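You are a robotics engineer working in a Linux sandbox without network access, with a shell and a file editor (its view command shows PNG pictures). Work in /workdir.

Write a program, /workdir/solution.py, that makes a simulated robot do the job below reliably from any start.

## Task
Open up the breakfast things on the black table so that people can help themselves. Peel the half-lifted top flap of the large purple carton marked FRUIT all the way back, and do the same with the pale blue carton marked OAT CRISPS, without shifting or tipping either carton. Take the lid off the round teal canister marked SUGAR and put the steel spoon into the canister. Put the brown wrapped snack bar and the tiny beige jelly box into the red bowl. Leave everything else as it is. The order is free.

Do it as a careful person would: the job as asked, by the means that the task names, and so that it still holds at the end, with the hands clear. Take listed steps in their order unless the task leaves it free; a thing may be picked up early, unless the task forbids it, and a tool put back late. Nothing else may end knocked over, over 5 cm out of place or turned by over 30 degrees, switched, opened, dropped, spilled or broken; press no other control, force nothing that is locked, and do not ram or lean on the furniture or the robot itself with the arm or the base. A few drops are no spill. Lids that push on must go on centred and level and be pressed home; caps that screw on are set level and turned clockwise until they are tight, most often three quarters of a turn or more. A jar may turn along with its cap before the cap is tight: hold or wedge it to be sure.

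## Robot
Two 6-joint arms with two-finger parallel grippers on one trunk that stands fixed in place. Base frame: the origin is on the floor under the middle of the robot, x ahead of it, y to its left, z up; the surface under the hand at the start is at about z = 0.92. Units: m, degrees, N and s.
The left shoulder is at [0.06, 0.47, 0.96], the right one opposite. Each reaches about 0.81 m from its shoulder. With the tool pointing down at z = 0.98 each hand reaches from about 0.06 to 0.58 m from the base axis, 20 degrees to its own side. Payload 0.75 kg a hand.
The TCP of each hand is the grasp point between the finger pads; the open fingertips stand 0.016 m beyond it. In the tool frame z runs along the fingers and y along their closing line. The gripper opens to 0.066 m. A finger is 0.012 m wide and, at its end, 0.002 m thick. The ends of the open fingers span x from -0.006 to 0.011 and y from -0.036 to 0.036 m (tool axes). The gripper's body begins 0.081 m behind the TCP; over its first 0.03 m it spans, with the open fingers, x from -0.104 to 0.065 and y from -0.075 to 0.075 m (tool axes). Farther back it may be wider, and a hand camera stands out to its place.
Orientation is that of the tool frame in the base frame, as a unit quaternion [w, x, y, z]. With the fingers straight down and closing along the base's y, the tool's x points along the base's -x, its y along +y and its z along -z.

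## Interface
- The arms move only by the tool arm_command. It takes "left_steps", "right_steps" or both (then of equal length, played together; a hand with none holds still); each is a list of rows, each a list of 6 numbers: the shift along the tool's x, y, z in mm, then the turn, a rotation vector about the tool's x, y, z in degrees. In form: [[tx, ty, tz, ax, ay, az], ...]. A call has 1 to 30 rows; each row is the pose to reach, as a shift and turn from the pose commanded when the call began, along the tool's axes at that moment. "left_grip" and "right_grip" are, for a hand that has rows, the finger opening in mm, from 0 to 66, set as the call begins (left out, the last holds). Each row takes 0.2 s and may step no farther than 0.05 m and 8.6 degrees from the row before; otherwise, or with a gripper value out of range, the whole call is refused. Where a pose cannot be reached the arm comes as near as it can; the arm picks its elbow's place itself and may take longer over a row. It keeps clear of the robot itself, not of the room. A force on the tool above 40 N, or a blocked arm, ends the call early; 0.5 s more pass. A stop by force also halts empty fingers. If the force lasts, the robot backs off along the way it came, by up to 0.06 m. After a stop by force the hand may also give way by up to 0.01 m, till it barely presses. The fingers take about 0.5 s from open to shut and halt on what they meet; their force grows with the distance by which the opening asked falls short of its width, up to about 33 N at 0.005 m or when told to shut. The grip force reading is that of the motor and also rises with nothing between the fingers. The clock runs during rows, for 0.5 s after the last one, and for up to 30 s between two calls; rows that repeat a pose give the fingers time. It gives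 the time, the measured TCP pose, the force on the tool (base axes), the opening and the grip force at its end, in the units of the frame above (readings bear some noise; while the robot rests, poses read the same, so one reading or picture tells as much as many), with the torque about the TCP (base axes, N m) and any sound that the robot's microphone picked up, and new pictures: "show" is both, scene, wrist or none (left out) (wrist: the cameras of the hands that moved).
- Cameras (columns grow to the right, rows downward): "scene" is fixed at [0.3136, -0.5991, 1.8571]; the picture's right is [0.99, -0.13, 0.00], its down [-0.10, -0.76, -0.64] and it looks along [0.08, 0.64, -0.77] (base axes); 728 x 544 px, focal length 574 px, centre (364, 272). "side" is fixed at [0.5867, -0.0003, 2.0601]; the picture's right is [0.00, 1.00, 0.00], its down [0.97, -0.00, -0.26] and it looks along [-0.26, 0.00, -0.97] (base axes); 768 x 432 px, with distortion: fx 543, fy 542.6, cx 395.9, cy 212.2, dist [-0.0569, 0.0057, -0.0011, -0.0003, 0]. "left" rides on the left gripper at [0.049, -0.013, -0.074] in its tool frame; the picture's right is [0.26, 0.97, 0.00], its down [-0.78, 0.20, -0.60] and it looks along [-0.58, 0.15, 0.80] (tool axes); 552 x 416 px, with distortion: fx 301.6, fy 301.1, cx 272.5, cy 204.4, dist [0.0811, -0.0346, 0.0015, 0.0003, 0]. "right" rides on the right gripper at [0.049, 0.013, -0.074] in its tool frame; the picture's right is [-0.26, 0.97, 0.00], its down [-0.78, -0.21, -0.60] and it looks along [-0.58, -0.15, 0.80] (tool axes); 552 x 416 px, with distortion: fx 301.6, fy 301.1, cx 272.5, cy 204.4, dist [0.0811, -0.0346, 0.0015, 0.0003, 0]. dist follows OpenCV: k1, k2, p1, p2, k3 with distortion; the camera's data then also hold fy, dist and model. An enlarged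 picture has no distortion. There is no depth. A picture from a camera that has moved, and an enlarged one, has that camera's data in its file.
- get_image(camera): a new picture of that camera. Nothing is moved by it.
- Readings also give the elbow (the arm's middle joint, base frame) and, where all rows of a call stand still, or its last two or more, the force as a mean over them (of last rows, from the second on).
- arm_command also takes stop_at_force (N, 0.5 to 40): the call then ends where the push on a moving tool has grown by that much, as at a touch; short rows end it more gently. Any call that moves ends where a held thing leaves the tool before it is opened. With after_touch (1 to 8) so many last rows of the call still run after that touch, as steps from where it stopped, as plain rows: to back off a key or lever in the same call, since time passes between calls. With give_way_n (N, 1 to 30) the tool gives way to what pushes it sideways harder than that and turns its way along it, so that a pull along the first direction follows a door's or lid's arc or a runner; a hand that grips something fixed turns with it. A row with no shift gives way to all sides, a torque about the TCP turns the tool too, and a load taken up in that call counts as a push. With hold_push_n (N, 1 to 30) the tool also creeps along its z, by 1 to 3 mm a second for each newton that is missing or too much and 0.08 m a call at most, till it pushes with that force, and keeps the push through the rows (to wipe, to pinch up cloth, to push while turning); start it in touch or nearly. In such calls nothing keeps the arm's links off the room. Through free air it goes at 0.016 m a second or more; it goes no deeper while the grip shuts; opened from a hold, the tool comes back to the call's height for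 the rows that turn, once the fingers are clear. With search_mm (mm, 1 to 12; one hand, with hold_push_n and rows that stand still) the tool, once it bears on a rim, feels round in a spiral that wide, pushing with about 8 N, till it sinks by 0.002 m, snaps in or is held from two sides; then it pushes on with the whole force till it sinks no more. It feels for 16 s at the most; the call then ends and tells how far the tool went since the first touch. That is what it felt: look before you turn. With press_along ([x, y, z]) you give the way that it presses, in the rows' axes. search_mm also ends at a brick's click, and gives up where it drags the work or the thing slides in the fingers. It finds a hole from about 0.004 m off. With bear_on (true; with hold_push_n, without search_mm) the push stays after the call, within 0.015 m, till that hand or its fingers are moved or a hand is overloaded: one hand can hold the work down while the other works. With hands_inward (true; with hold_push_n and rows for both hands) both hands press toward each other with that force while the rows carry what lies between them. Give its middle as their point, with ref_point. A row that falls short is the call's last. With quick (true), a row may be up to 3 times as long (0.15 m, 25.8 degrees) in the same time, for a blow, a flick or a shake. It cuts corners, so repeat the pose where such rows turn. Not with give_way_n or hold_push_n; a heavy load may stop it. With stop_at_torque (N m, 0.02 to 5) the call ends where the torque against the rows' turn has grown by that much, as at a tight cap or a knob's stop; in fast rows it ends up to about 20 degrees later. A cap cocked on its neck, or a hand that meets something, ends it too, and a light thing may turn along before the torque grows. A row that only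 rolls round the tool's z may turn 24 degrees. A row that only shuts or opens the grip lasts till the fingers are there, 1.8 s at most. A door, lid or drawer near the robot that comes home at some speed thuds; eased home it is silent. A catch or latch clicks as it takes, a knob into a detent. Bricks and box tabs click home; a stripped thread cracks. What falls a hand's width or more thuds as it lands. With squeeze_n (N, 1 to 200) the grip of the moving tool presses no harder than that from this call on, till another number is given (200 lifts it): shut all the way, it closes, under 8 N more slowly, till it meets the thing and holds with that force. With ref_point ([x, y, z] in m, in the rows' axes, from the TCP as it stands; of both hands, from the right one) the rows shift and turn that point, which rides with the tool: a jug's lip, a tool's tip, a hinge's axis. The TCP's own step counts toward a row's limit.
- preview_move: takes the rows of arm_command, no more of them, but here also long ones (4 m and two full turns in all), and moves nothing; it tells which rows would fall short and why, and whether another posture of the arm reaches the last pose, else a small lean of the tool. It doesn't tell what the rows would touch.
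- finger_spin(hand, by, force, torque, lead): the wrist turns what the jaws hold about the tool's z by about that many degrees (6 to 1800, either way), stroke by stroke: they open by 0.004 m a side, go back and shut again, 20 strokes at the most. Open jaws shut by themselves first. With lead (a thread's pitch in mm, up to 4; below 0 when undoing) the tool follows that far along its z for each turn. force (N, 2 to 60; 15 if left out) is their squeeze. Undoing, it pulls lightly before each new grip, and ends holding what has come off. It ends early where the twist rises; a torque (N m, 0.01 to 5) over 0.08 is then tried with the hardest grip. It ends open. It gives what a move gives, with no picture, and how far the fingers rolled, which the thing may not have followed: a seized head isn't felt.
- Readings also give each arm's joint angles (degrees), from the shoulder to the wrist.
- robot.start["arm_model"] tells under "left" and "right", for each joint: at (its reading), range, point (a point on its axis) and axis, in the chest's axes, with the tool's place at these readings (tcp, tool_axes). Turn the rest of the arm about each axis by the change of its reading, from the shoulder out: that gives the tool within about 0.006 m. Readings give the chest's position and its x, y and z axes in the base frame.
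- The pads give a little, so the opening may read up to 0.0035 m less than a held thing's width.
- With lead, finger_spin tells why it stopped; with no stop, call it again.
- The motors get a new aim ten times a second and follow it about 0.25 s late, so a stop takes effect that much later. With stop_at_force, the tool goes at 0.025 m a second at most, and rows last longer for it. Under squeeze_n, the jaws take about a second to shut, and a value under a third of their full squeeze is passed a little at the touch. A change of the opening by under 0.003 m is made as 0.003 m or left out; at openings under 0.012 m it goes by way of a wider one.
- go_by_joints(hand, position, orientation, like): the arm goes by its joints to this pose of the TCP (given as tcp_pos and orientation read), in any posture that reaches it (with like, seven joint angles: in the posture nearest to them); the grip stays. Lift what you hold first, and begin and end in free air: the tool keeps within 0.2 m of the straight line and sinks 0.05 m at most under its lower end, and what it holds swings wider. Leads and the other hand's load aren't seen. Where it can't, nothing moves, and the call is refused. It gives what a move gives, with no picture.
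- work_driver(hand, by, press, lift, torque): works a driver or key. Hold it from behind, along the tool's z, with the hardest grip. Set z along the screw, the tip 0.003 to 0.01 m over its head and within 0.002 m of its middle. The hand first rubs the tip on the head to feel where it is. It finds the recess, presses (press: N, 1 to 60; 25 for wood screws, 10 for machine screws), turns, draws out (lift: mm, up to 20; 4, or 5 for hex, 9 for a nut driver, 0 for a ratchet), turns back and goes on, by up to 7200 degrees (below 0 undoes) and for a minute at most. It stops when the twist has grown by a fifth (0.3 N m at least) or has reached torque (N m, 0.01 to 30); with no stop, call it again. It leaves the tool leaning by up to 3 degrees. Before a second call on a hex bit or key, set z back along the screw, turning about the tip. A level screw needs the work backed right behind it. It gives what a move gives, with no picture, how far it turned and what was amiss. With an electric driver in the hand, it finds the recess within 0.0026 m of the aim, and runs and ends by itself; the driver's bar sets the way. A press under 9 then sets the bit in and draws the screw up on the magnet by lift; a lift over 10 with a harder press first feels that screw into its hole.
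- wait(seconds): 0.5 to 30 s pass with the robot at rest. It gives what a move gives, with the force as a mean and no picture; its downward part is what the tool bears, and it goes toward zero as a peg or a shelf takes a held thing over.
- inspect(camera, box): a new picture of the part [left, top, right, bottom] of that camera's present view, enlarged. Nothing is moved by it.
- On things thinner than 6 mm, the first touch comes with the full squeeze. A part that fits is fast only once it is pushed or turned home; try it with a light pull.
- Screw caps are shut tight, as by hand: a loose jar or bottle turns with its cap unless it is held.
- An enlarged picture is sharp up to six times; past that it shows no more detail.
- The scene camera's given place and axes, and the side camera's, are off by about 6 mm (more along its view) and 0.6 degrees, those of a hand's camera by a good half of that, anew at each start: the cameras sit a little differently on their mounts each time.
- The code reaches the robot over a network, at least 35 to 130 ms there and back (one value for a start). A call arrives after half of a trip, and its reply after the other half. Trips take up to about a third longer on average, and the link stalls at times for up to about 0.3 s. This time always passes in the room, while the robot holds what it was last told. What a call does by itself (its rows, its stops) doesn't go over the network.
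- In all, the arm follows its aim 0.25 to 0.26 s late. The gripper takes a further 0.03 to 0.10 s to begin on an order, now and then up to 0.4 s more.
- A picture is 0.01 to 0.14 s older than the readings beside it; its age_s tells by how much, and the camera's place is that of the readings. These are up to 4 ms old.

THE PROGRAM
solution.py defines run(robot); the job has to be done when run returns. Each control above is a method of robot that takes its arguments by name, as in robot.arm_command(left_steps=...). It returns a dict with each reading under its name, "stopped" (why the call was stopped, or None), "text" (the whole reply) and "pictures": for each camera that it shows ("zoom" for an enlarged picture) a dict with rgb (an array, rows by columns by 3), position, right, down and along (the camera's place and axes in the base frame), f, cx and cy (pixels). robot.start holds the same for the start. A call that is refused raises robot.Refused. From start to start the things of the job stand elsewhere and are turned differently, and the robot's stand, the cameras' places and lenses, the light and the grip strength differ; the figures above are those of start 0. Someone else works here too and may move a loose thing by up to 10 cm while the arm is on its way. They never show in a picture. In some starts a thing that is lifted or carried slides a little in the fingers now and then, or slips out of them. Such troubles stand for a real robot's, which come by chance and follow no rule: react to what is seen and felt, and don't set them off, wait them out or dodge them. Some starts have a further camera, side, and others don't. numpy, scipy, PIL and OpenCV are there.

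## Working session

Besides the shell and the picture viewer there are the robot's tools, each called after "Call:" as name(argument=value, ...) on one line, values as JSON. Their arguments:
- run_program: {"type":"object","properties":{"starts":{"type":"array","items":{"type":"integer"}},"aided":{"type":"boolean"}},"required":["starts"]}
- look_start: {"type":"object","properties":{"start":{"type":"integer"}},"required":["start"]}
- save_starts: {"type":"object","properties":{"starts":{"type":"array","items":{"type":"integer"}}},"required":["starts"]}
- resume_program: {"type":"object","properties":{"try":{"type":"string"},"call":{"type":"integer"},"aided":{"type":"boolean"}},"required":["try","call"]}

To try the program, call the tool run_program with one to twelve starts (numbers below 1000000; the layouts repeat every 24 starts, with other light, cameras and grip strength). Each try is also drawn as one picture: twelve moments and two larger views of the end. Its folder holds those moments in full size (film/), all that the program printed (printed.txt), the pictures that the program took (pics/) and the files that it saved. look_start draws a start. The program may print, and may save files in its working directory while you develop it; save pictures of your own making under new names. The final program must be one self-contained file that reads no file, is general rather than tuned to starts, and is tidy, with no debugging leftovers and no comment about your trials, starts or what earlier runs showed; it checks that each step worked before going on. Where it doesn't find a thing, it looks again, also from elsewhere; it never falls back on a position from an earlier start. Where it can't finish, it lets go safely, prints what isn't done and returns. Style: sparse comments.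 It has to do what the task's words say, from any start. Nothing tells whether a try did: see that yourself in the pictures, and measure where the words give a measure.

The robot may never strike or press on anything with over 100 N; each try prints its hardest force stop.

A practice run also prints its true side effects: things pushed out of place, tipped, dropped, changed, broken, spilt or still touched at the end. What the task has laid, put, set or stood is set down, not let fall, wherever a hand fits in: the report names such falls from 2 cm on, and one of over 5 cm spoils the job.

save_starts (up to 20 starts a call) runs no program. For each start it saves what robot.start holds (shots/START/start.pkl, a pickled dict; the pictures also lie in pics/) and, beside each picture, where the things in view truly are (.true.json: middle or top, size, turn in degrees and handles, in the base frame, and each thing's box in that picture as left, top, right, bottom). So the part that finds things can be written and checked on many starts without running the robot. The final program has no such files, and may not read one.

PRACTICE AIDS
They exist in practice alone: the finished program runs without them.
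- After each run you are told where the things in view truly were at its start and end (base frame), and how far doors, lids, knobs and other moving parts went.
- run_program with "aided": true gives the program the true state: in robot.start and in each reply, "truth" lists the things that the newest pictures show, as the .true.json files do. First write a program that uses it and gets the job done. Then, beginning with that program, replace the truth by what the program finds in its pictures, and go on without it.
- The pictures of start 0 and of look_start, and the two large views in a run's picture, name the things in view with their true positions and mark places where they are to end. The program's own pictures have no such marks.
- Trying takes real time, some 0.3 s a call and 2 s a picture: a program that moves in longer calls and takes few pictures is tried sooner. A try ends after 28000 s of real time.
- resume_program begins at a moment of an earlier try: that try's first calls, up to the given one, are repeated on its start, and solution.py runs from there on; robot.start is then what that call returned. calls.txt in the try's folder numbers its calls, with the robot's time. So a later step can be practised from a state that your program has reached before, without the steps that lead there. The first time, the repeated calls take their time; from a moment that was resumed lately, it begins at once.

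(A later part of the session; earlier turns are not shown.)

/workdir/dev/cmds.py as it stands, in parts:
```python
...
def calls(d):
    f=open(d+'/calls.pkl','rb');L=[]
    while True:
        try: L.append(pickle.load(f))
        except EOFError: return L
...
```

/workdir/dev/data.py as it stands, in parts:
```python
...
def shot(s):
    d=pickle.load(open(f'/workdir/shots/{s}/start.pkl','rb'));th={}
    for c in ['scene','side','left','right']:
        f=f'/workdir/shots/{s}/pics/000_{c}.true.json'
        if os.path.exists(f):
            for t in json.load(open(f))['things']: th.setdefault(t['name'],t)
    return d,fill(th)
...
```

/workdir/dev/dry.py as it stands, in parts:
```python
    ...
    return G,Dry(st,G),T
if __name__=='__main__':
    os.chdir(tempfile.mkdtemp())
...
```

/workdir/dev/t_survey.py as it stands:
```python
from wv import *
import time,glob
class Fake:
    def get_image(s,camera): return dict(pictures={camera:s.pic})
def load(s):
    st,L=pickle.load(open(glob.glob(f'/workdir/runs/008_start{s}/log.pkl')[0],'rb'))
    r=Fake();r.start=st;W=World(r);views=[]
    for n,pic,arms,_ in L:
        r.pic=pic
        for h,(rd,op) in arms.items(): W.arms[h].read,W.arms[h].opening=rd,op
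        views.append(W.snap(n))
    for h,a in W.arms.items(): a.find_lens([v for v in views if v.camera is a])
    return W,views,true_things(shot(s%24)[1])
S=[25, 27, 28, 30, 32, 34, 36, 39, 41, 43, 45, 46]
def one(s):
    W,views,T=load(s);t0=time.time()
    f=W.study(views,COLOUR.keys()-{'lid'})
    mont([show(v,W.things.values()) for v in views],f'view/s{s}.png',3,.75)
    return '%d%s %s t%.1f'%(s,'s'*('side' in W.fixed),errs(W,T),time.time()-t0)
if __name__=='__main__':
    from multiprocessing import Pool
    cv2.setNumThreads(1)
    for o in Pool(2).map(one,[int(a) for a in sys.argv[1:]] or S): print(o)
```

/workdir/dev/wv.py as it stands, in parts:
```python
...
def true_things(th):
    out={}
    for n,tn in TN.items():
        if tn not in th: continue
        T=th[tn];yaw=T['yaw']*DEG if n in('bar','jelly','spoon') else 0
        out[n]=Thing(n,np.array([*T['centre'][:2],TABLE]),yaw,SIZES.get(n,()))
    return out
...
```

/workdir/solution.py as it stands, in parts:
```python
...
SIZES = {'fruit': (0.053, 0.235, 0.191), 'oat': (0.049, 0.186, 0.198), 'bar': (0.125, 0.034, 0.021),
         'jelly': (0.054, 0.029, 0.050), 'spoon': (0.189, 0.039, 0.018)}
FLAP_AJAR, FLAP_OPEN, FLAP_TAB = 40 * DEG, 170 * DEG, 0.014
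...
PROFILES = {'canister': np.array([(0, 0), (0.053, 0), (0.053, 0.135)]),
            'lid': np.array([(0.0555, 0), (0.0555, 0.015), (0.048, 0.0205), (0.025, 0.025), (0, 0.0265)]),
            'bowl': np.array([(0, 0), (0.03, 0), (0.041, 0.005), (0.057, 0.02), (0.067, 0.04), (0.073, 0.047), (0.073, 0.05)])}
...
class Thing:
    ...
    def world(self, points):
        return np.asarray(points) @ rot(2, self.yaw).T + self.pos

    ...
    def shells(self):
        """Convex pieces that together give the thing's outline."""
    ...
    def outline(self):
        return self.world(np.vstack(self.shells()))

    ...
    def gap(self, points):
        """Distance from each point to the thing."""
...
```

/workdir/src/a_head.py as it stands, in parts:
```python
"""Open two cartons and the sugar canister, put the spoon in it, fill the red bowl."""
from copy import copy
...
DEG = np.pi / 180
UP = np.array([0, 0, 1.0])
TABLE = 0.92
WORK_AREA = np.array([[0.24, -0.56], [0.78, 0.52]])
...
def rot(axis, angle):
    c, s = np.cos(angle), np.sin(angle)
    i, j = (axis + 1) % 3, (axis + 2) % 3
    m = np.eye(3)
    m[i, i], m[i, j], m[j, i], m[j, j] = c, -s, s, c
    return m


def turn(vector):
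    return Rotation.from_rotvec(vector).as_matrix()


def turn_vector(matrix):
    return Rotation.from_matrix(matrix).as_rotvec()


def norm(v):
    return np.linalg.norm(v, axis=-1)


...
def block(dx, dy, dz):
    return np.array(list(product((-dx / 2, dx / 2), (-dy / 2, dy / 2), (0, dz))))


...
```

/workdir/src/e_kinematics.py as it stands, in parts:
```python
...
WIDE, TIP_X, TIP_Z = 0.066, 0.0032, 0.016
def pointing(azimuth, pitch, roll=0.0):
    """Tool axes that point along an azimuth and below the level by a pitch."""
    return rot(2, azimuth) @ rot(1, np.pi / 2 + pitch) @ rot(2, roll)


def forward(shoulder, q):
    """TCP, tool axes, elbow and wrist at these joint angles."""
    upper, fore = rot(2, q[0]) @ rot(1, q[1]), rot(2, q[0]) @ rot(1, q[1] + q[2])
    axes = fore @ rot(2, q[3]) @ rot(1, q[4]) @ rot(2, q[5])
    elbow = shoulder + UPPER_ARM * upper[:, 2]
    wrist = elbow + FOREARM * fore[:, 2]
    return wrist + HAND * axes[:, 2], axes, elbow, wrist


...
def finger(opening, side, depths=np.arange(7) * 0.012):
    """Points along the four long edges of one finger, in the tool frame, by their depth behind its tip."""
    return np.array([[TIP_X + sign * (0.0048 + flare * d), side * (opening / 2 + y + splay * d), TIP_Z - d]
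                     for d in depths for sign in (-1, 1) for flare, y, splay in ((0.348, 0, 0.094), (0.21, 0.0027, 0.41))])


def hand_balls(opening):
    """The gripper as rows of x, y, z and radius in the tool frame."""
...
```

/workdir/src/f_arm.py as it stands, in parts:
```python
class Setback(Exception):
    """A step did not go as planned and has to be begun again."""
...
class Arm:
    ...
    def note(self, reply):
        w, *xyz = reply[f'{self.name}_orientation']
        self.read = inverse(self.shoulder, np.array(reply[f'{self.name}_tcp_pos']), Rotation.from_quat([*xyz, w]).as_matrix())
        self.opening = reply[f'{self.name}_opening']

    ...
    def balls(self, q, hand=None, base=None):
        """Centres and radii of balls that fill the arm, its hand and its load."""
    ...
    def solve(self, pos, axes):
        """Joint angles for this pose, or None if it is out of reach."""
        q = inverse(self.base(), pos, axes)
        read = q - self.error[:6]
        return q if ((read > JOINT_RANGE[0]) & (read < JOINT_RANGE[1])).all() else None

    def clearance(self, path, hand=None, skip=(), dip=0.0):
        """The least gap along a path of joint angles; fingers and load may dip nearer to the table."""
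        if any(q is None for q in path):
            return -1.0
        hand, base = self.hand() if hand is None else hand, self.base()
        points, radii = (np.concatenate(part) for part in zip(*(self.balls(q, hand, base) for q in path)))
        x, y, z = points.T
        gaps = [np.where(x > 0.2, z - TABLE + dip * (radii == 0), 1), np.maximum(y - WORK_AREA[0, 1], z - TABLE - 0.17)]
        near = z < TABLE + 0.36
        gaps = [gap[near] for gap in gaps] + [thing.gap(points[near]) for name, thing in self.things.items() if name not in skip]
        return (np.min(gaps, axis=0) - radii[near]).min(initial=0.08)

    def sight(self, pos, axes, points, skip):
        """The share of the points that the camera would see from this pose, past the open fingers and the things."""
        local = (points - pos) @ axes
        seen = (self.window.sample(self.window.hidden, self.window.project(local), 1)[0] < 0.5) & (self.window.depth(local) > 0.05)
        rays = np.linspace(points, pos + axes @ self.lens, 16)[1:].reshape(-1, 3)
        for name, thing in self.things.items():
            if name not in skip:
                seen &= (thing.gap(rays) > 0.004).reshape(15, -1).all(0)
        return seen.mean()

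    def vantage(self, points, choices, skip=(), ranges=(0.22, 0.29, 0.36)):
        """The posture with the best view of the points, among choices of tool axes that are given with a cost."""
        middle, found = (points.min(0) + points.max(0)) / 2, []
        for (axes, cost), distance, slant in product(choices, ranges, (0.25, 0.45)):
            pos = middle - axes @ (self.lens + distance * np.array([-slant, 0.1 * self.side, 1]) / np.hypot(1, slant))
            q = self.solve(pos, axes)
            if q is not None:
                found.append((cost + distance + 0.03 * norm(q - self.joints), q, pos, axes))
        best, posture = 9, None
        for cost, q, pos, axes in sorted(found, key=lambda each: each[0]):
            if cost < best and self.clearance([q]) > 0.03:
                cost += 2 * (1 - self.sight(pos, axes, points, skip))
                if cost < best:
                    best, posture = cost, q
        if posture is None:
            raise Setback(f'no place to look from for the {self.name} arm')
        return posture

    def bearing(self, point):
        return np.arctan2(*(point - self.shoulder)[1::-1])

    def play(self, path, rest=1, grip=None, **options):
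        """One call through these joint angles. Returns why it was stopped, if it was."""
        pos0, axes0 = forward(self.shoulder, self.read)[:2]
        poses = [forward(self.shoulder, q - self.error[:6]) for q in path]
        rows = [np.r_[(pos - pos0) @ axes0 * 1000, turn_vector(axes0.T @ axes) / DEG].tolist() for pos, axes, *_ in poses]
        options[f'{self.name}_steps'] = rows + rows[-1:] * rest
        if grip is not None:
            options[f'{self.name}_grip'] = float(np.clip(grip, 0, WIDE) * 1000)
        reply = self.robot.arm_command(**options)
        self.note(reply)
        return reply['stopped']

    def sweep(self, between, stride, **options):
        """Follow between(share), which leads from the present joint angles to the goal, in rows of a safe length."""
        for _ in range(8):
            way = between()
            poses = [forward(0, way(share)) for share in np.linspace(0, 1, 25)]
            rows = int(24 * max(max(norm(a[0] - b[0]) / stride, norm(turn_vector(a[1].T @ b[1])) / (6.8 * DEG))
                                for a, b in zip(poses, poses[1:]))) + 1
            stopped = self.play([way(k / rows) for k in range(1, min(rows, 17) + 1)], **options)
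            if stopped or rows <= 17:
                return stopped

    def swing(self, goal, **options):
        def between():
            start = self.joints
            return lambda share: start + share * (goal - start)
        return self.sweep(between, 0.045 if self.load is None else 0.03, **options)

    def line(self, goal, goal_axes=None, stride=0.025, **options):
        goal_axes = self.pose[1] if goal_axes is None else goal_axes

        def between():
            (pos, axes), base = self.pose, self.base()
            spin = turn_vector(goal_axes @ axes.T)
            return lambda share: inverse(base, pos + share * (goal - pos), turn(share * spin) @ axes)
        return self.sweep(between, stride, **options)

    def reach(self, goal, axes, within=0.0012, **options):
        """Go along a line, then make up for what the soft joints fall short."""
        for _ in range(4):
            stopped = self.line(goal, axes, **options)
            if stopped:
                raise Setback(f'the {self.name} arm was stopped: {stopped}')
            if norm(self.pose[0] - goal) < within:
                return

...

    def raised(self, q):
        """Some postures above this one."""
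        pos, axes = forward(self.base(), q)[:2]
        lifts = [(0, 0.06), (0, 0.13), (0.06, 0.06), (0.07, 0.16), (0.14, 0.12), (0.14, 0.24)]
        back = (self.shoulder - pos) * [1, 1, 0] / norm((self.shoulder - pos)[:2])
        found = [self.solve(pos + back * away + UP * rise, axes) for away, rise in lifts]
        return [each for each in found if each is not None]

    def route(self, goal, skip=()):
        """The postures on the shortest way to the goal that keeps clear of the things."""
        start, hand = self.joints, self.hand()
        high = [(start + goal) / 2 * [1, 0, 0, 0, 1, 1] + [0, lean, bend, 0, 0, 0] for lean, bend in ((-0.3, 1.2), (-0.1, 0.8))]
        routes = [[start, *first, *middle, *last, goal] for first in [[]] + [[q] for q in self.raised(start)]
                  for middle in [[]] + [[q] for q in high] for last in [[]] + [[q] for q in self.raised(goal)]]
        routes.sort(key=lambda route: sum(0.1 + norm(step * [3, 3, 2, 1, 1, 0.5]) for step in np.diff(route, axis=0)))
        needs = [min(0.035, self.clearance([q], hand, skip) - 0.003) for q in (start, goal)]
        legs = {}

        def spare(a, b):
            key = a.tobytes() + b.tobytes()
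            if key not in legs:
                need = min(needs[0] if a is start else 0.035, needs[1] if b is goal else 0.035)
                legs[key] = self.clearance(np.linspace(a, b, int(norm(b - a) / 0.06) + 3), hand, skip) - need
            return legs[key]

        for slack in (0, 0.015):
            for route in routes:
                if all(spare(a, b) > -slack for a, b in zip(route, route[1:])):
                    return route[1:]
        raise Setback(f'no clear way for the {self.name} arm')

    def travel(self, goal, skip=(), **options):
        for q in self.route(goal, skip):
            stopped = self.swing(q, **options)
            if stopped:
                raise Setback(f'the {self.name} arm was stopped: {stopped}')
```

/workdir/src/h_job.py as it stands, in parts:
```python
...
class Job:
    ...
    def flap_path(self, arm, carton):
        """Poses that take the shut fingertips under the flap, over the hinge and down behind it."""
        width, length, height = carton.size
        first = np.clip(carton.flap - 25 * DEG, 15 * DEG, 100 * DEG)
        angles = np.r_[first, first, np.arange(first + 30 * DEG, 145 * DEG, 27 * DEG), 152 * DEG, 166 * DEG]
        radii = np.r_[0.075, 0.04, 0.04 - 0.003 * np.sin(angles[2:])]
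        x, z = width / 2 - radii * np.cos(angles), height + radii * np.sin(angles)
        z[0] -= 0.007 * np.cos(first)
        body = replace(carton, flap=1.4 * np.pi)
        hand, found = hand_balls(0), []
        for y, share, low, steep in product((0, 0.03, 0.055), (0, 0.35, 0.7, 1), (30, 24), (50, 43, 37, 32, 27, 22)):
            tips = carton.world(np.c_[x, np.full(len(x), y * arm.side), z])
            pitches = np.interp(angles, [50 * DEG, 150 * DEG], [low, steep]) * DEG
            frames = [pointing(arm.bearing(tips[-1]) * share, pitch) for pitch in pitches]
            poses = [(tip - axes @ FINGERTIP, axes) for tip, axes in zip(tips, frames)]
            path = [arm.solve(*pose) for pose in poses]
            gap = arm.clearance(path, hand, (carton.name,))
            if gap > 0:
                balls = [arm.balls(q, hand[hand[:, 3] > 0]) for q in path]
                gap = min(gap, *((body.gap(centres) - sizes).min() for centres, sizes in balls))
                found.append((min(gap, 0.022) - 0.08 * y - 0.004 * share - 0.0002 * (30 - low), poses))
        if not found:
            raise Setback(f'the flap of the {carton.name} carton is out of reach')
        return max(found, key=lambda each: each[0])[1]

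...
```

```bash
cd /workdir
python3 - <<'EOF'
p='src/a_head.py';s=open(p).read()
s+='''

def cheapest(options, extra):
    """Of (cost, item) pairs the item, or None, for which cost + extra(item) is least, and that sum."""
    best, total = None, np.inf
    for cost, item in sorted(options, key=lambda option: option[0]):
        if cost >= total:
            break
        cost += extra(item)
        if cost < total:
            best, total = item, cost
    return best, total


def squeeze_cost(gap, least, plenty=0.025):
    return np.inf if gap < least else max(0, plenty - gap) * 30
'''
open(p,'w').write(s)

p='src/f_arm.py';s=open(p).read()
a=s.index("    def clearance(");b=s.index("    def sight(")
s=s[:a]+'''    def clearance(self, path, hand=None, touch=()):
        """The least gap along a path of joint angles. Fingers and load may touch the things named, or the table."""
        if any(q is None for q in path):
            return -1.0
        hand, base = self.hand() if hand is None else hand, self.base()
        points, radii = (np.concatenate(part) for part in zip(*(self.balls(q, hand, base) for q in path)))
        near = points[:, 2] < TABLE + 0.36
        points, radii = points[near], radii[near]
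        x, y, z = points.T
        gaps = {name: thing.gap(points) for name, thing in self.things.items()}
        gaps.update(table=np.where(x > 0.2, z - TABLE, 1), clutter=np.maximum(y - WORK_AREA[0, 1], z - TABLE - 0.17))
        return min((gap - radii)[(radii > 0) | (name not in touch)].min(initial=0.08) for name, gap in gaps.items())

    def room(self, poses, hand=None, touch=()):
        return self.clearance([self.solve(*pose) for pose in poses], hand, touch)

'''+s[b:]
a=s.index("    def vantage(");b=s.index("    def bearing(")
s=s[:a]+'''    def vantage(self, points, choices, skip=(), ranges=(0.22, 0.29, 0.36)):
        """The posture with the best view of the points, among choices of tool axes that are given with a cost."""
        middle, options = (points.min(0) + points.max(0)) / 2, []
        for (cost, axes), distance, slant in product(choices, ranges, (0.25, 0.45)):
            pos = middle - axes @ (self.lens + distance * np.array([-slant, 0.1 * self.side, 1]) / np.hypot(1, slant))
            q = self.solve(pos, axes)
            if q is not None:
                options.append((cost + distance + 0.03 * norm(q - self.joints), (pos, axes)))
        pose, _ = cheapest(options, lambda pose: 2 - 2 * self.sight(*pose, points, skip) if self.room([pose]) > 0.03 else np.inf)
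        if pose is None:
            raise Setback(f'no place to look from for the {self.name} arm')
        return self.solve(*pose)

'''+s[b:]
s=s.replace('''        """One call through these joint angles. Returns why it was stopped, if it was."""''','''        """One call through these joint angles. The rows count from the measured pose, which makes up for the sag."""''')
s=s.replace('''        self.note(reply)
        return reply['stopped']
''','''        self.note(reply)
        if reply['stopped']:
            raise Setback(f'the {self.name} arm was stopped: {reply["stopped"]}')
''')
s=s.replace('''            stopped = self.play([way(k / rows) for k in range(1, min(rows, 17) + 1)], **options)
            if stopped or rows <= 17:
                return stopped
''','''            self.play([way(k / rows) for k in range(1, min(rows, 17) + 1)], **options)
            if rows <= 17:
                return
''')
s=s.replace("        return self.sweep(between, 0.045","        self.sweep(between, 0.045").replace("        return self.sweep(between, stride","        self.sweep(between, stride")
a=s.index("    def reach(");b=s.index("    def raised(")
s=s[:a]+'''    def glide(self, start, end, step, **options):
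        """Go from pose to pose in short calls, so that the joints' lag is made up for on the way."""
        for pose in poses_between(start, end, int(norm(end[0] - start[0]) / step) + 1)[1:]:
            self.line(*pose, stride=step * 0.6, **options)

    def settle(self, pose, within):
        for _ in range(3):
            if norm(self.pose[0] - pose[0]) > within:
                self.line(*pose)

    def grip(self, opening, **options):
        self.play([self.joints], rest=4, grip=opening, **options)

'''+s[b:]
s=s.replace("def route(self, goal, skip=())","def route(self, goal)").replace(", hand, skip)",", hand)")
a=s.index("    def travel(")
s=s[:a]+'''    def travel(self, goal, **options):
        if goal is None:
            raise Setback(f'a pose is out of reach of the {self.name} arm')
        for q in self.route(goal):
            self.swing(q, **options)
'''
s=s.replace("            start = self.joints\n            return lambda share: start + share * (goal - start)","            start = self.joints\n            return lambda share: start + share * (goal - start)")
open(p,'w').write(s)

p='src/e_kinematics.py';s=open(p).read()
s=s.replace('''def forward(''','''def poses_between(start, end, steps):
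    spin = turn_vector(end[1] @ start[1].T)
    return [(start[0] + share * (end[0] - start[0]), turn(share * spin) @ start[1]) for share in np.linspace(0, 1, steps + 1)]


def forward(''')
open(p,'w').write(s)
EOF
git mv 2>/dev/null; cat > src/h_plan.py <<'EOF'


# ---------------------------------------------------------------- plans

def flap_tip(arm):
    """The end of the lower finger while the open hand lies on its side."""
    return np.array([TIP_X, -arm.side * (WIDE / 2 + 0.0013), TIP_Z])


def flap_line(carton):
    """The way of a fingertip, as x and z from the hinge: in under the flap, up over the hinge and down behind it."""
    width = carton.size[0]
    angles = np.r_[np.arange(80, 160, 10), 159, 166] * DEG
    radii = np.interp(angles, angles[[0, -1]], [width - 0.011, width - 0.015])
    arc = np.c_[-radii * np.cos(angles), radii * np.sin(angles)]
    if carton.flap > 115 * DEG:
        return np.vstack([arc[1] + [-0.14, 0.02], arc[1] + [-0.06, 0.01], arc[1:]])
    height = max(0.009, width * np.sin(min(carton.flap, 70 * DEG)) - 0.024)
    return np.vstack([[(-width - 0.09, height + 0.01), (-width - 0.025, height), (0.019 - width, height),
                       (0.021 - width, height + 0.008)], arc])


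def flap_poses(arm, carton, style):
    y, azimuth, steep = style
    x, z = flap_line(carton).T
    tips = carton.world(np.c_[x + carton.size[0] / 2, np.full(len(x), y), z + carton.size[2]])
    frames = [pointing(azimuth, pitch * DEG, arm.side * np.pi / 2) for pitch in np.interp(x, [-0.02, 0.03], [26, steep])]
    return [(tip - axes @ flap_tip(arm), axes) for tip, axes in zip(tips, frames)]


def flap_style(arm, carton):
    """Where along the flap the finger works, from which side, and how steeply at the end."""
    planner = copy(arm)
    planner.things = {**arm.things, carton.name: replace(carton, flap=FLAP_OPEN)}
    options = [(3 * y + 0.15 * share, (y * arm.side, arm.bearing(carton.pos) * share, steep))
               for y, share, steep in product((0.02, 0.04, 0.055), (0, 0.35, 0.7, 1), (38, 34, 30, 26))]
    style, _ = cheapest(options, lambda style: squeeze_cost(
        planner.room(flap_poses(arm, carton, style), hand_balls(WIDE), (carton.name,)), 0.003, 0.02))
    if style is None:
        raise Setback(f'the flap of the {carton.name} carton is out of reach')
    return style


@dataclass
class Hold:
    """A way to take a thing: TCP and tool axes in its frame, the axes once the jaws have squared it up, and its width."""
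    point: np.ndarray
    axes: np.ndarray
    squared: np.ndarray
    width: float

    def poses(self, thing):
        """The pose above the thing and the pose at it."""
        pos, axes = thing.world(self.point), rot(2, thing.yaw) @ self.axes
        return (pos + (UP - axes[:, 2]) * 0.036, axes), (pos, axes)

    def placed(self, pos, axes):
        return pos + axes @ self.point, axes @ self.squared

    def load(self, thing):
        points = np.vstack(thing.shells())
        return (points[::len(points) // 40 + 1] - self.point) @ self.squared

    @property
    def opening(self):
        return min(WIDE, self.width + 0.028)


def holds(thing):
    """Ways to take a thing, each with a cost."""
    ways, tilts, skews = [(0, 0, 0.0)], np.arange(-55, 56, 11), [(0, 0)]
    if thing.name == 'lid':
        spot, floor = (0, 0, 0.039), 0.028
        ways = [(angle, 0.021, 0) for angle in range(0, 180, 20)]
        tilts = np.arange(-44, 45, 11)
    elif thing.name == 'spoon':
        spot, floor = (-0.05, 0, 0.0055), 0
        ways, tilts, skews = [(0, 0.01, 0)], np.arange(-35, 1, 7), [(0, 0), (-12, 0), (12, 0), (0, -6), (0, 6)]
    else:
        length, width, height = thing.size
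        spot, floor = (0, 0, max(height - 0.014, height / 2)), 0.002
        ways = [(0, width, 0.6 * (width > 0.04))] + [(90, length, 0.6)] * (length < 0.06)
        skews = list(product((0, -13, 13, -26, 26), (0, -10, 10, -20, 20)))
    options = []
    for (angle, width, cost), flip, tilt, (twist, lean) in product(ways, (0, np.pi), tilts, skews):
        squared = rot(2, angle * DEG) @ rot(1, np.pi + tilt * DEG) @ rot(2, flip)
        axes = rot(2, twist * DEG) @ squared @ rot(0, lean * DEG)
        point = spot - axes[:, 2] * (TIP_Z - min(0.011, spot[2]))
        corners = np.vstack([finger(width, side, [0]) for side in (-1, 1)]) @ axes.T + point
        point[2] += max(0, floor - corners[:, 2].min())
        if thing.size:
            width = max(width, np.ptp(block(*thing.size) @ axes[:, 1])) if thing.name == 'jelly' else width
        if width < WIDE - 0.008:
            liked = -21 if thing.name == 'spoon' else 0
            options.append((cost + ((tilt - liked) / 55) ** 2 + abs(twist) / 40 + abs(lean) / 20, Hold(point, axes, squared, width)))
    return options


def bowl_floor(bowl, points):
    """Height of the bowl's inside under each point."""
    radius, height = PROFILES['bowl'][:-1].T
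    return bowl.pos[2] + np.interp(norm((points - bowl.pos)[:, :2]) + 0.002, radius, np.maximum(height + 0.003, 0.007))


def rests_in_bowl(thing, bowl, other):
    """Places for a thing in the bowl: in the middle, or beside what is there. Each is a cost and a way down."""
    if other:
        yaws = other.yaw + np.arange(4) * np.pi / 2
        spots = [(yaw, other.world([0, side * (other.size[1] / 2 + 0.003 + abs(block(*thing.size) @ rot(2, yaw - other.yaw)[1]).max()), 0]))
                 for yaw in yaws for side in (-1, 1)]
    else:
        spots = [(yaw, bowl.pos) for yaw in np.arange(0, 360, 15) * DEG]
    options = []
    for yaw, pos in spots:
        points = replace(thing, pos=pos * [1, 1, 0], yaw=yaw).outline()
        pos = np.r_[pos[:2], (bowl_floor(bowl, points) - points[:, 2]).max()]
        options.append((15 * norm((pos - bowl.pos)[:2]), [(pos + UP * 0.06, rot(2, yaw)), (pos, rot(2, yaw))]))
    return options


def rests_in_canister(canister):
    """Ways for the spoon to go in upright and to end leaning, with its tip on the floor."""
    options, tip = [], np.array([SIZES['spoon'][0] / 2, 0, 0.012])
    for spin, side, lean in product(np.arange(0, 360, 15), (0, -45, 45, -90, 90, 180), (26, 18)):
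        upright, away = rot(2, spin * DEG) @ rot(1, np.pi / 2), rot(2, (spin + 180 + side) * DEG)
        tips = canister.pos + UP * 0.165, canister.pos + UP * 0.009 - away[:, 0] * 0.021
        frames = [turn(away[:, 1] * angle * DEG) @ upright for angle in (4, lean)]
        options.append((abs(side) / 400 + (26 - lean) / 50, [(point - axes @ tip, axes) for point, axes in zip(tips, frames)]))
    return options


def best_rest(arm, thing, hold, rests, touch):
    """The tool's poses above and at the best of the rests, and its cost."""
    load, hand = hold.load(thing), hand_balls(hold.width + 0.01)
    load = np.c_[load, np.zeros(len(load))]
    options = []
    for cost, way in rests:
        poses = [hold.placed(*pose) for pose in way]
        path = [arm.solve(*pose) for pose in poses]
        if all(q is not None for q in path):
            options.append((cost + 0.08 * abs(path[1][3]) + 0.03 * abs(path[1][5]) + 0.2 * norm(path[1] - path[0]), poses))

    def extra(poses):
        path = [arm.solve(*pose) for pose in poses_between(*poses, 3)]
        return squeeze_cost(min(arm.clearance(path, hand, touch[1:]), arm.clearance(path, load, touch) + 0.005), 0.002, 0.015)
    return cheapest(options, extra)


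def best_hold(arm, thing, rests, touch):
    """The best hold for taking a thing to one of the rests."""
    planner = copy(arm)
    planner.things = {name: other for name, other in arm.things.items() if name != thing.name}
    options = []
    for cost, hold in holds(thing):
        path = [arm.solve(*pose) for pose in hold.poses(thing)]
        if all(q is not None for q in path):
            options.append((cost + 0.08 * abs(path[1][3]) + 0.04 * abs(path[1][5]) + 0.2 * norm(path[1] - path[0]), hold))
    least, own = min(cost for cost, _ in rests), ('table', 'canister' if thing.pos[2] > TABLE + 0.1 else thing.name)

    def extra(hold):
        cost = squeeze_cost(arm.room(poses_between(*hold.poses(thing), 2), hand_balls(hold.opening), own), 0.003, 0.02)
        return cost if cost == np.inf else cost + best_rest(planner, thing, hold, rests, touch)[1] - least
    hold, _ = cheapest(options, extra)
    if hold is None:
        raise Setback(f'no way to take the {thing.name}')
    return hold
EOF
mv src/h_job.py src/i_job.py; python3 dev/build.py
cat > dev/t_plan.py <<'EOF'
from t_survey import *
st=shot(0)[0]
def desc(ax): z=ax[:,2];return 'az%d p%d'%(np.arctan2(z[1],z[0])/DEG,np.round(-np.arcsin(z[2])/DEG))
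def one(s):
    r=Fake();r.start=st;J=Job(r);J.things.update(true_things(shot(s)[1]));out=str(s);Th=J.things;L,R=J.arms.values()
    for a,n in ((L,'fruit'),(R,'oat')):
        try:
            sty=flap_style(a,Th[n]);P=flap_poses(a,Th[n],sty);Th[n].flap=FLAP_OPEN
            if 'f' in sys.argv[1]: out+=' |%s y%d az%d p%d g%d'%(n[:3],sty[0]*1000,sty[1]/DEG,sty[2],1000*a.room(P,None,(n,)))
        except Setback as e: out+=' |'+str(e)
    for a,n in ((L,'spoon'),(R,'bar'),(R,'jelly')):
        t0=time.time();Th['canister'].covered=False;t=Th[n]
        rests,touch=(rests_in_canister(Th['canister']),('canister',)) if n=='spoon' else (rests_in_bowl(t,Th['bowl'],Th['bar'] if n=='jelly' else None),('bowl','bar'))
        try:
            h=best_hold(a,t,rests,touch);P=h.poses(t);g=a.room(P,hand_balls(h.opening),('table',n));del Th[n]
            Q,c=best_rest(a,t,h,rests,touch);ax=Q[1][1]@h.squared.T
            if n=='bar': Th[n]=replace(t,pos=Q[1][0]-ax@h.point,yaw=np.arctan2(ax[1,0],ax[0,0]))
            if n[0] in sys.argv[1]: out+=' |%s %s r%d sk%d w%d g%d > %s r%d g%d t%.0f'%(n[:3],desc(P[1][1]),a.solve(*P[1])[5]/DEG,norm(turn_vector(h.axes@h.squared.T))/DEG,h.width*1000,g*1000,desc(Q[1][1]),a.solve(*Q[1])[5]/DEG,1000*a.room(Q,hand_balls(h.width+.01),touch[1:]),time.time()-t0)
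        except Setback as e: out+=' |'+str(e)
    return out
if __name__=='__main__':
    from multiprocessing import Pool
    for o in Pool(2).map(one,[int(a) for a in sys.argv[2:]] or range(24)): print(o)
EOF
export OMP_NUM_THREADS=1; python3 dev/t_plan.py fsbj
```

```text
0 |fru y20 az0 p38 g29 |oat y-55 az14 p30 g16 |spo az176 p69 r162 sk12 w10 g16 > az-29 p39 r142 g16 t3 |bar az59 p90 r-18 sk0 w34 g53 > az59 p90 r-6 g28 t0 |jel az4 p79 r16 sk0 w29 g48 > az59 p79 r-2 g11 t0
1 |fru y20 az0 p38 g29 |oat y-55 az41 p30 g21 |spo az-130 p69 r-42 sk0 w10 g50 > az-45 p39 r-4 g15 t2 |bar az167 p79 r-128 sk0 w34 g28 > az59 p79 r-3 g29 t0 |jel az28 p79 r-2 sk0 w29 g48 > az59 p79 r0 g11 t0
2 |fru y20 az0 p38 g29 |oat y-55 az41 p30 g21 |spo az-91 p69 r-78 sk0 w10 g50 > az-45 p39 r12 g15 t2 |bar az74 p79 r-36 sk0 w34 g52 > az59 p79 r-4 g29 t0 |jel az17 p79 r1 sk0 w29 g48 > az59 p79 r0 g11 t0
3 |fru y20 az0 p38 g29 |oat y-55 az28 p34 g21 |spo az4 p69 r122 sk0 w10 g40 > az-45 p39 r10 g15 t3 |bar az40 p79 r7 sk0 w34 g52 > az44 p79 r8 g29 t0 |jel az79 p57 r-73 sk0 w29 g39 > az45 p57 r6 g10 t0
4 |fru y20 az0 p38 g29 |oat y-55 az28 p34 g21 |spo az11 p69 r102 sk0 w10 g28 > az-45 p39 r-8 g15 t2 |bar az99 p79 r-57 sk0 w34 g27 > az44 p79 r2 g15 t0 |jel az100 p79 r-74 sk0 w29 g48 > az44 p79 r5 g11 t0
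5 |fru y55 az-14 p30 g16 |oat y-20 az0 p38 g29 |spo az-171 p83 r-40 sk0 w10 g11 > az-60 p25 r59 g6 t2 |bar az2 p79 r28 sk0 w34 g5 > az44 p79 r-8 g29 t0 |jel az47 p90 r-35 sk0 w29 g50 > az44 p90 r-2 g11 t0
6 |fru y55 az-23 p30 g15 |oat y-40 az11 p30 g17 |spo az-4 p69 r129 sk0 w10 g50 > az-45 p39 r-16 g15 t3 |bar az-94 p90 r-73 sk0 w34 g52 > az-135 p90 r-1 g28 t0 |jel az13 p90 r16 sk0 w29 g29 > az44 p90 r1 g11 t0
7 |fru y55 az-25 p30 g15 |oat y-20 az10 p34 g23 |no way to take the spoon |bar az74 p90 r-53 sk0 w34 g38 > az59 p90 r-21 g27 t0 |jel az-2 p90 r13 sk0 w29 g50 > az59 p90 r-18 g11 t0
8 |fru y55 az-27 p34 g22 |oat y-20 az0 p38 g29 |spo az-155 p75 r142 sk6 w10 g17 > az-45 p32 r159 g17 t2 |bar az154 p68 r-137 sk26 w34 g9 > az44 p68 r0 g27 t0 |jel az82 p90 r-68 sk0 w29 g50 > az44 p90 r4 g11 t0
9 |fru y20 az0 p38 g29 |oat y-20 az13 p30 g17 |spo az131 p90 r-158 sk12 w10 g9 > az0 p18 r73 g7 t1 |bar az-155 p90 r11 sk0 w34 g42 > az-135 p90 r2 g19 t0 |jel az109 p90 r-89 sk0 w29 g50 > az44 p90 r5 g11 t0
10 |fru y20 az-25 p34 g22 |oat y-20 az0 p34 g23 |spo az169 p69 r161 sk12 w10 g26 > az-60 p39 r-165 g16 t3 |bar az-118 p90 r-39 sk0 w34 g52 > az-135 p90 r2 g28 t0 |jel az72 p68 r114 sk0 w54 g27 > az-45 p68 r-71 g18 t0
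11 |fru y55 az-23 p30 g15 |oat y-40 az11 p30 g17 |spo az24 p62 r83 sk0 w10 g18 > az-45 p46 r-9 g15 t3 |bar az11 p79 r19 sk0 w34 g21 > az44 p79 r-2 g29 t0 |jel az-4 p90 r18 sk0 w29 g50 > az44 p90 r1 g11 t0
12 |fru y20 az-23 p34 g22 |oat y-20 az24 p34 g21 |spo az-115 p69 r-63 sk0 w10 g50 > az-60 p39 r18 g15 t2 |bar az-106 p90 r-41 sk0 w34 g33 > az-135 p90 r4 g28 t0 |jel az-10 p90 r31 sk0 w29 g30 > az44 p90 r0 g11 t0
13 |fru y20 az-12 p34 g22 |oat y-20 az12 p34 g22 |spo az175 p84 r-122 sk6 w10 g5 > az-105 p18 r-72 g6 t1 |bar az14 p79 r33 sk0 w34 g19 > az44 p79 r4 g29 t0 |jel az-94 p90 r-58 sk0 w29 g28 > az-135 p90 r0 g11 t0
14 |fru y55 az-23 p30 g15 |oat y-55 az0 p30 g17 |spo az-40 p69 r8 sk0 w10 g52 > az-60 p39 r-156 g17 t2 |bar az100 p90 r-73 sk0 w34 g37 > az44 p90 r-2 g28 t0 |jel az65 p90 r-51 sk0 w29 g19 > az44 p90 r1 g11 t0
15 |fru y20 az0 p34 g22 |oat y-20 az12 p34 g22 |spo az-170 p83 r148 sk0 w10 g14 > az-15 p25 r83 g13 t4 |bar az-158 p68 r-164 sk0 w34 g14 > az44 p68 r9 g28 t0 |jel az60 p79 r-36 sk0 w29 g48 > az44 p79 r3 g11 t0
16 |fru y20 az-12 p34 g22 |oat y-20 az12 p38 g28 |spo az128 p83 r-167 sk12 w10 g39 > az-29 p25 r106 g13 t2 |bar az-1 p79 r27 sk0 w34 g16 > az44 p79 r5 g29 t0 |jel az67 p90 r-55 sk0 w29 g40 > az44 p90 r0 g11 t0
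17 |fru y20 az-23 p34 g22 |oat y-20 az24 p34 g21 |spo az39 p69 r80 sk0 w10 g30 > az-45 p39 r0 g15 t2 |bar az160 p90 r54 sk0 w34 g34 > az-135 p90 r2 g28 t0 |jel az77 p66 r88 sk19 w50 g26 > az135 p68 r90 g26 t0
18 |fru y20 az0 p34 g22 |oat y-20 az26 p34 g21 |spo az-1 p69 r117 sk0 w10 g50 > az-45 p39 r-3 g15 t2 |bar az161 p79 r-129 sk0 w34 g15 > az59 p79 r-6 g29 t0 |jel az104 p90 r93 sk0 w29 g50 > az-120 p90 r-1 g11 t0
19 |fru y20 az-11 p38 g29 |oat y-20 az12 p34 g22 |spo az174 p90 r165 sk12 w10 g10 > az0 p18 r75 g7 t1 |bar az-159 p90 r1 sk0 w34 g49 > az-135 p90 r4 g28 t0 |jel az61 p68 r-38 sk0 w29 g13 > az45 p68 r1 g10 t0
20 |fru y20 az-12 p34 g22 |oat y-20 az12 p34 g22 |spo az63 p76 r55 sk0 w10 g23 > az-60 p32 r28 g10 t6 |bar az-76 p90 r-82 sk0 w34 g53 > az-135 p90 r0 g20 t0 |jel az63 p61 r81 sk20 w50 g22 > az135 p68 r86 g25 t0
21 |fru y55 az0 p30 g16 |oat y-55 az34 p30 g17 |spo az165 p76 r164 sk12 w10 g27 > az-45 p32 r156 g17 t2 |bar az-43 p79 r77 sk0 w34 g52 > az44 p79 r0 g29 t0 |no way to take the jelly
22 |fru y20 az0 p38 g29 |oat y-40 az27 p34 g21 |spo az34 p55 r73 sk12 w10 g16 > az-45 p53 r2 g14 t6 |bar az38 p79 r-15 sk0 w34 g52 > az44 p79 r3 g20 t0 |jel az100 p57 r-92 sk0 w29 g32 > az44 p57 r0 g10 t0
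23 |fru y20 az-26 p34 g22 |oat y-20 az0 p34 g23 |spo az22 p55 r72 sk0 w10 g23 > az-60 p53 r10 g15 t3 |bar az89 p90 r-68 sk0 w34 g44 > az44 p90 r4 g28 t0 |jel az83 p68 r103 sk0 w54 g26 > az-45 p68 r-70 g15 t0
```

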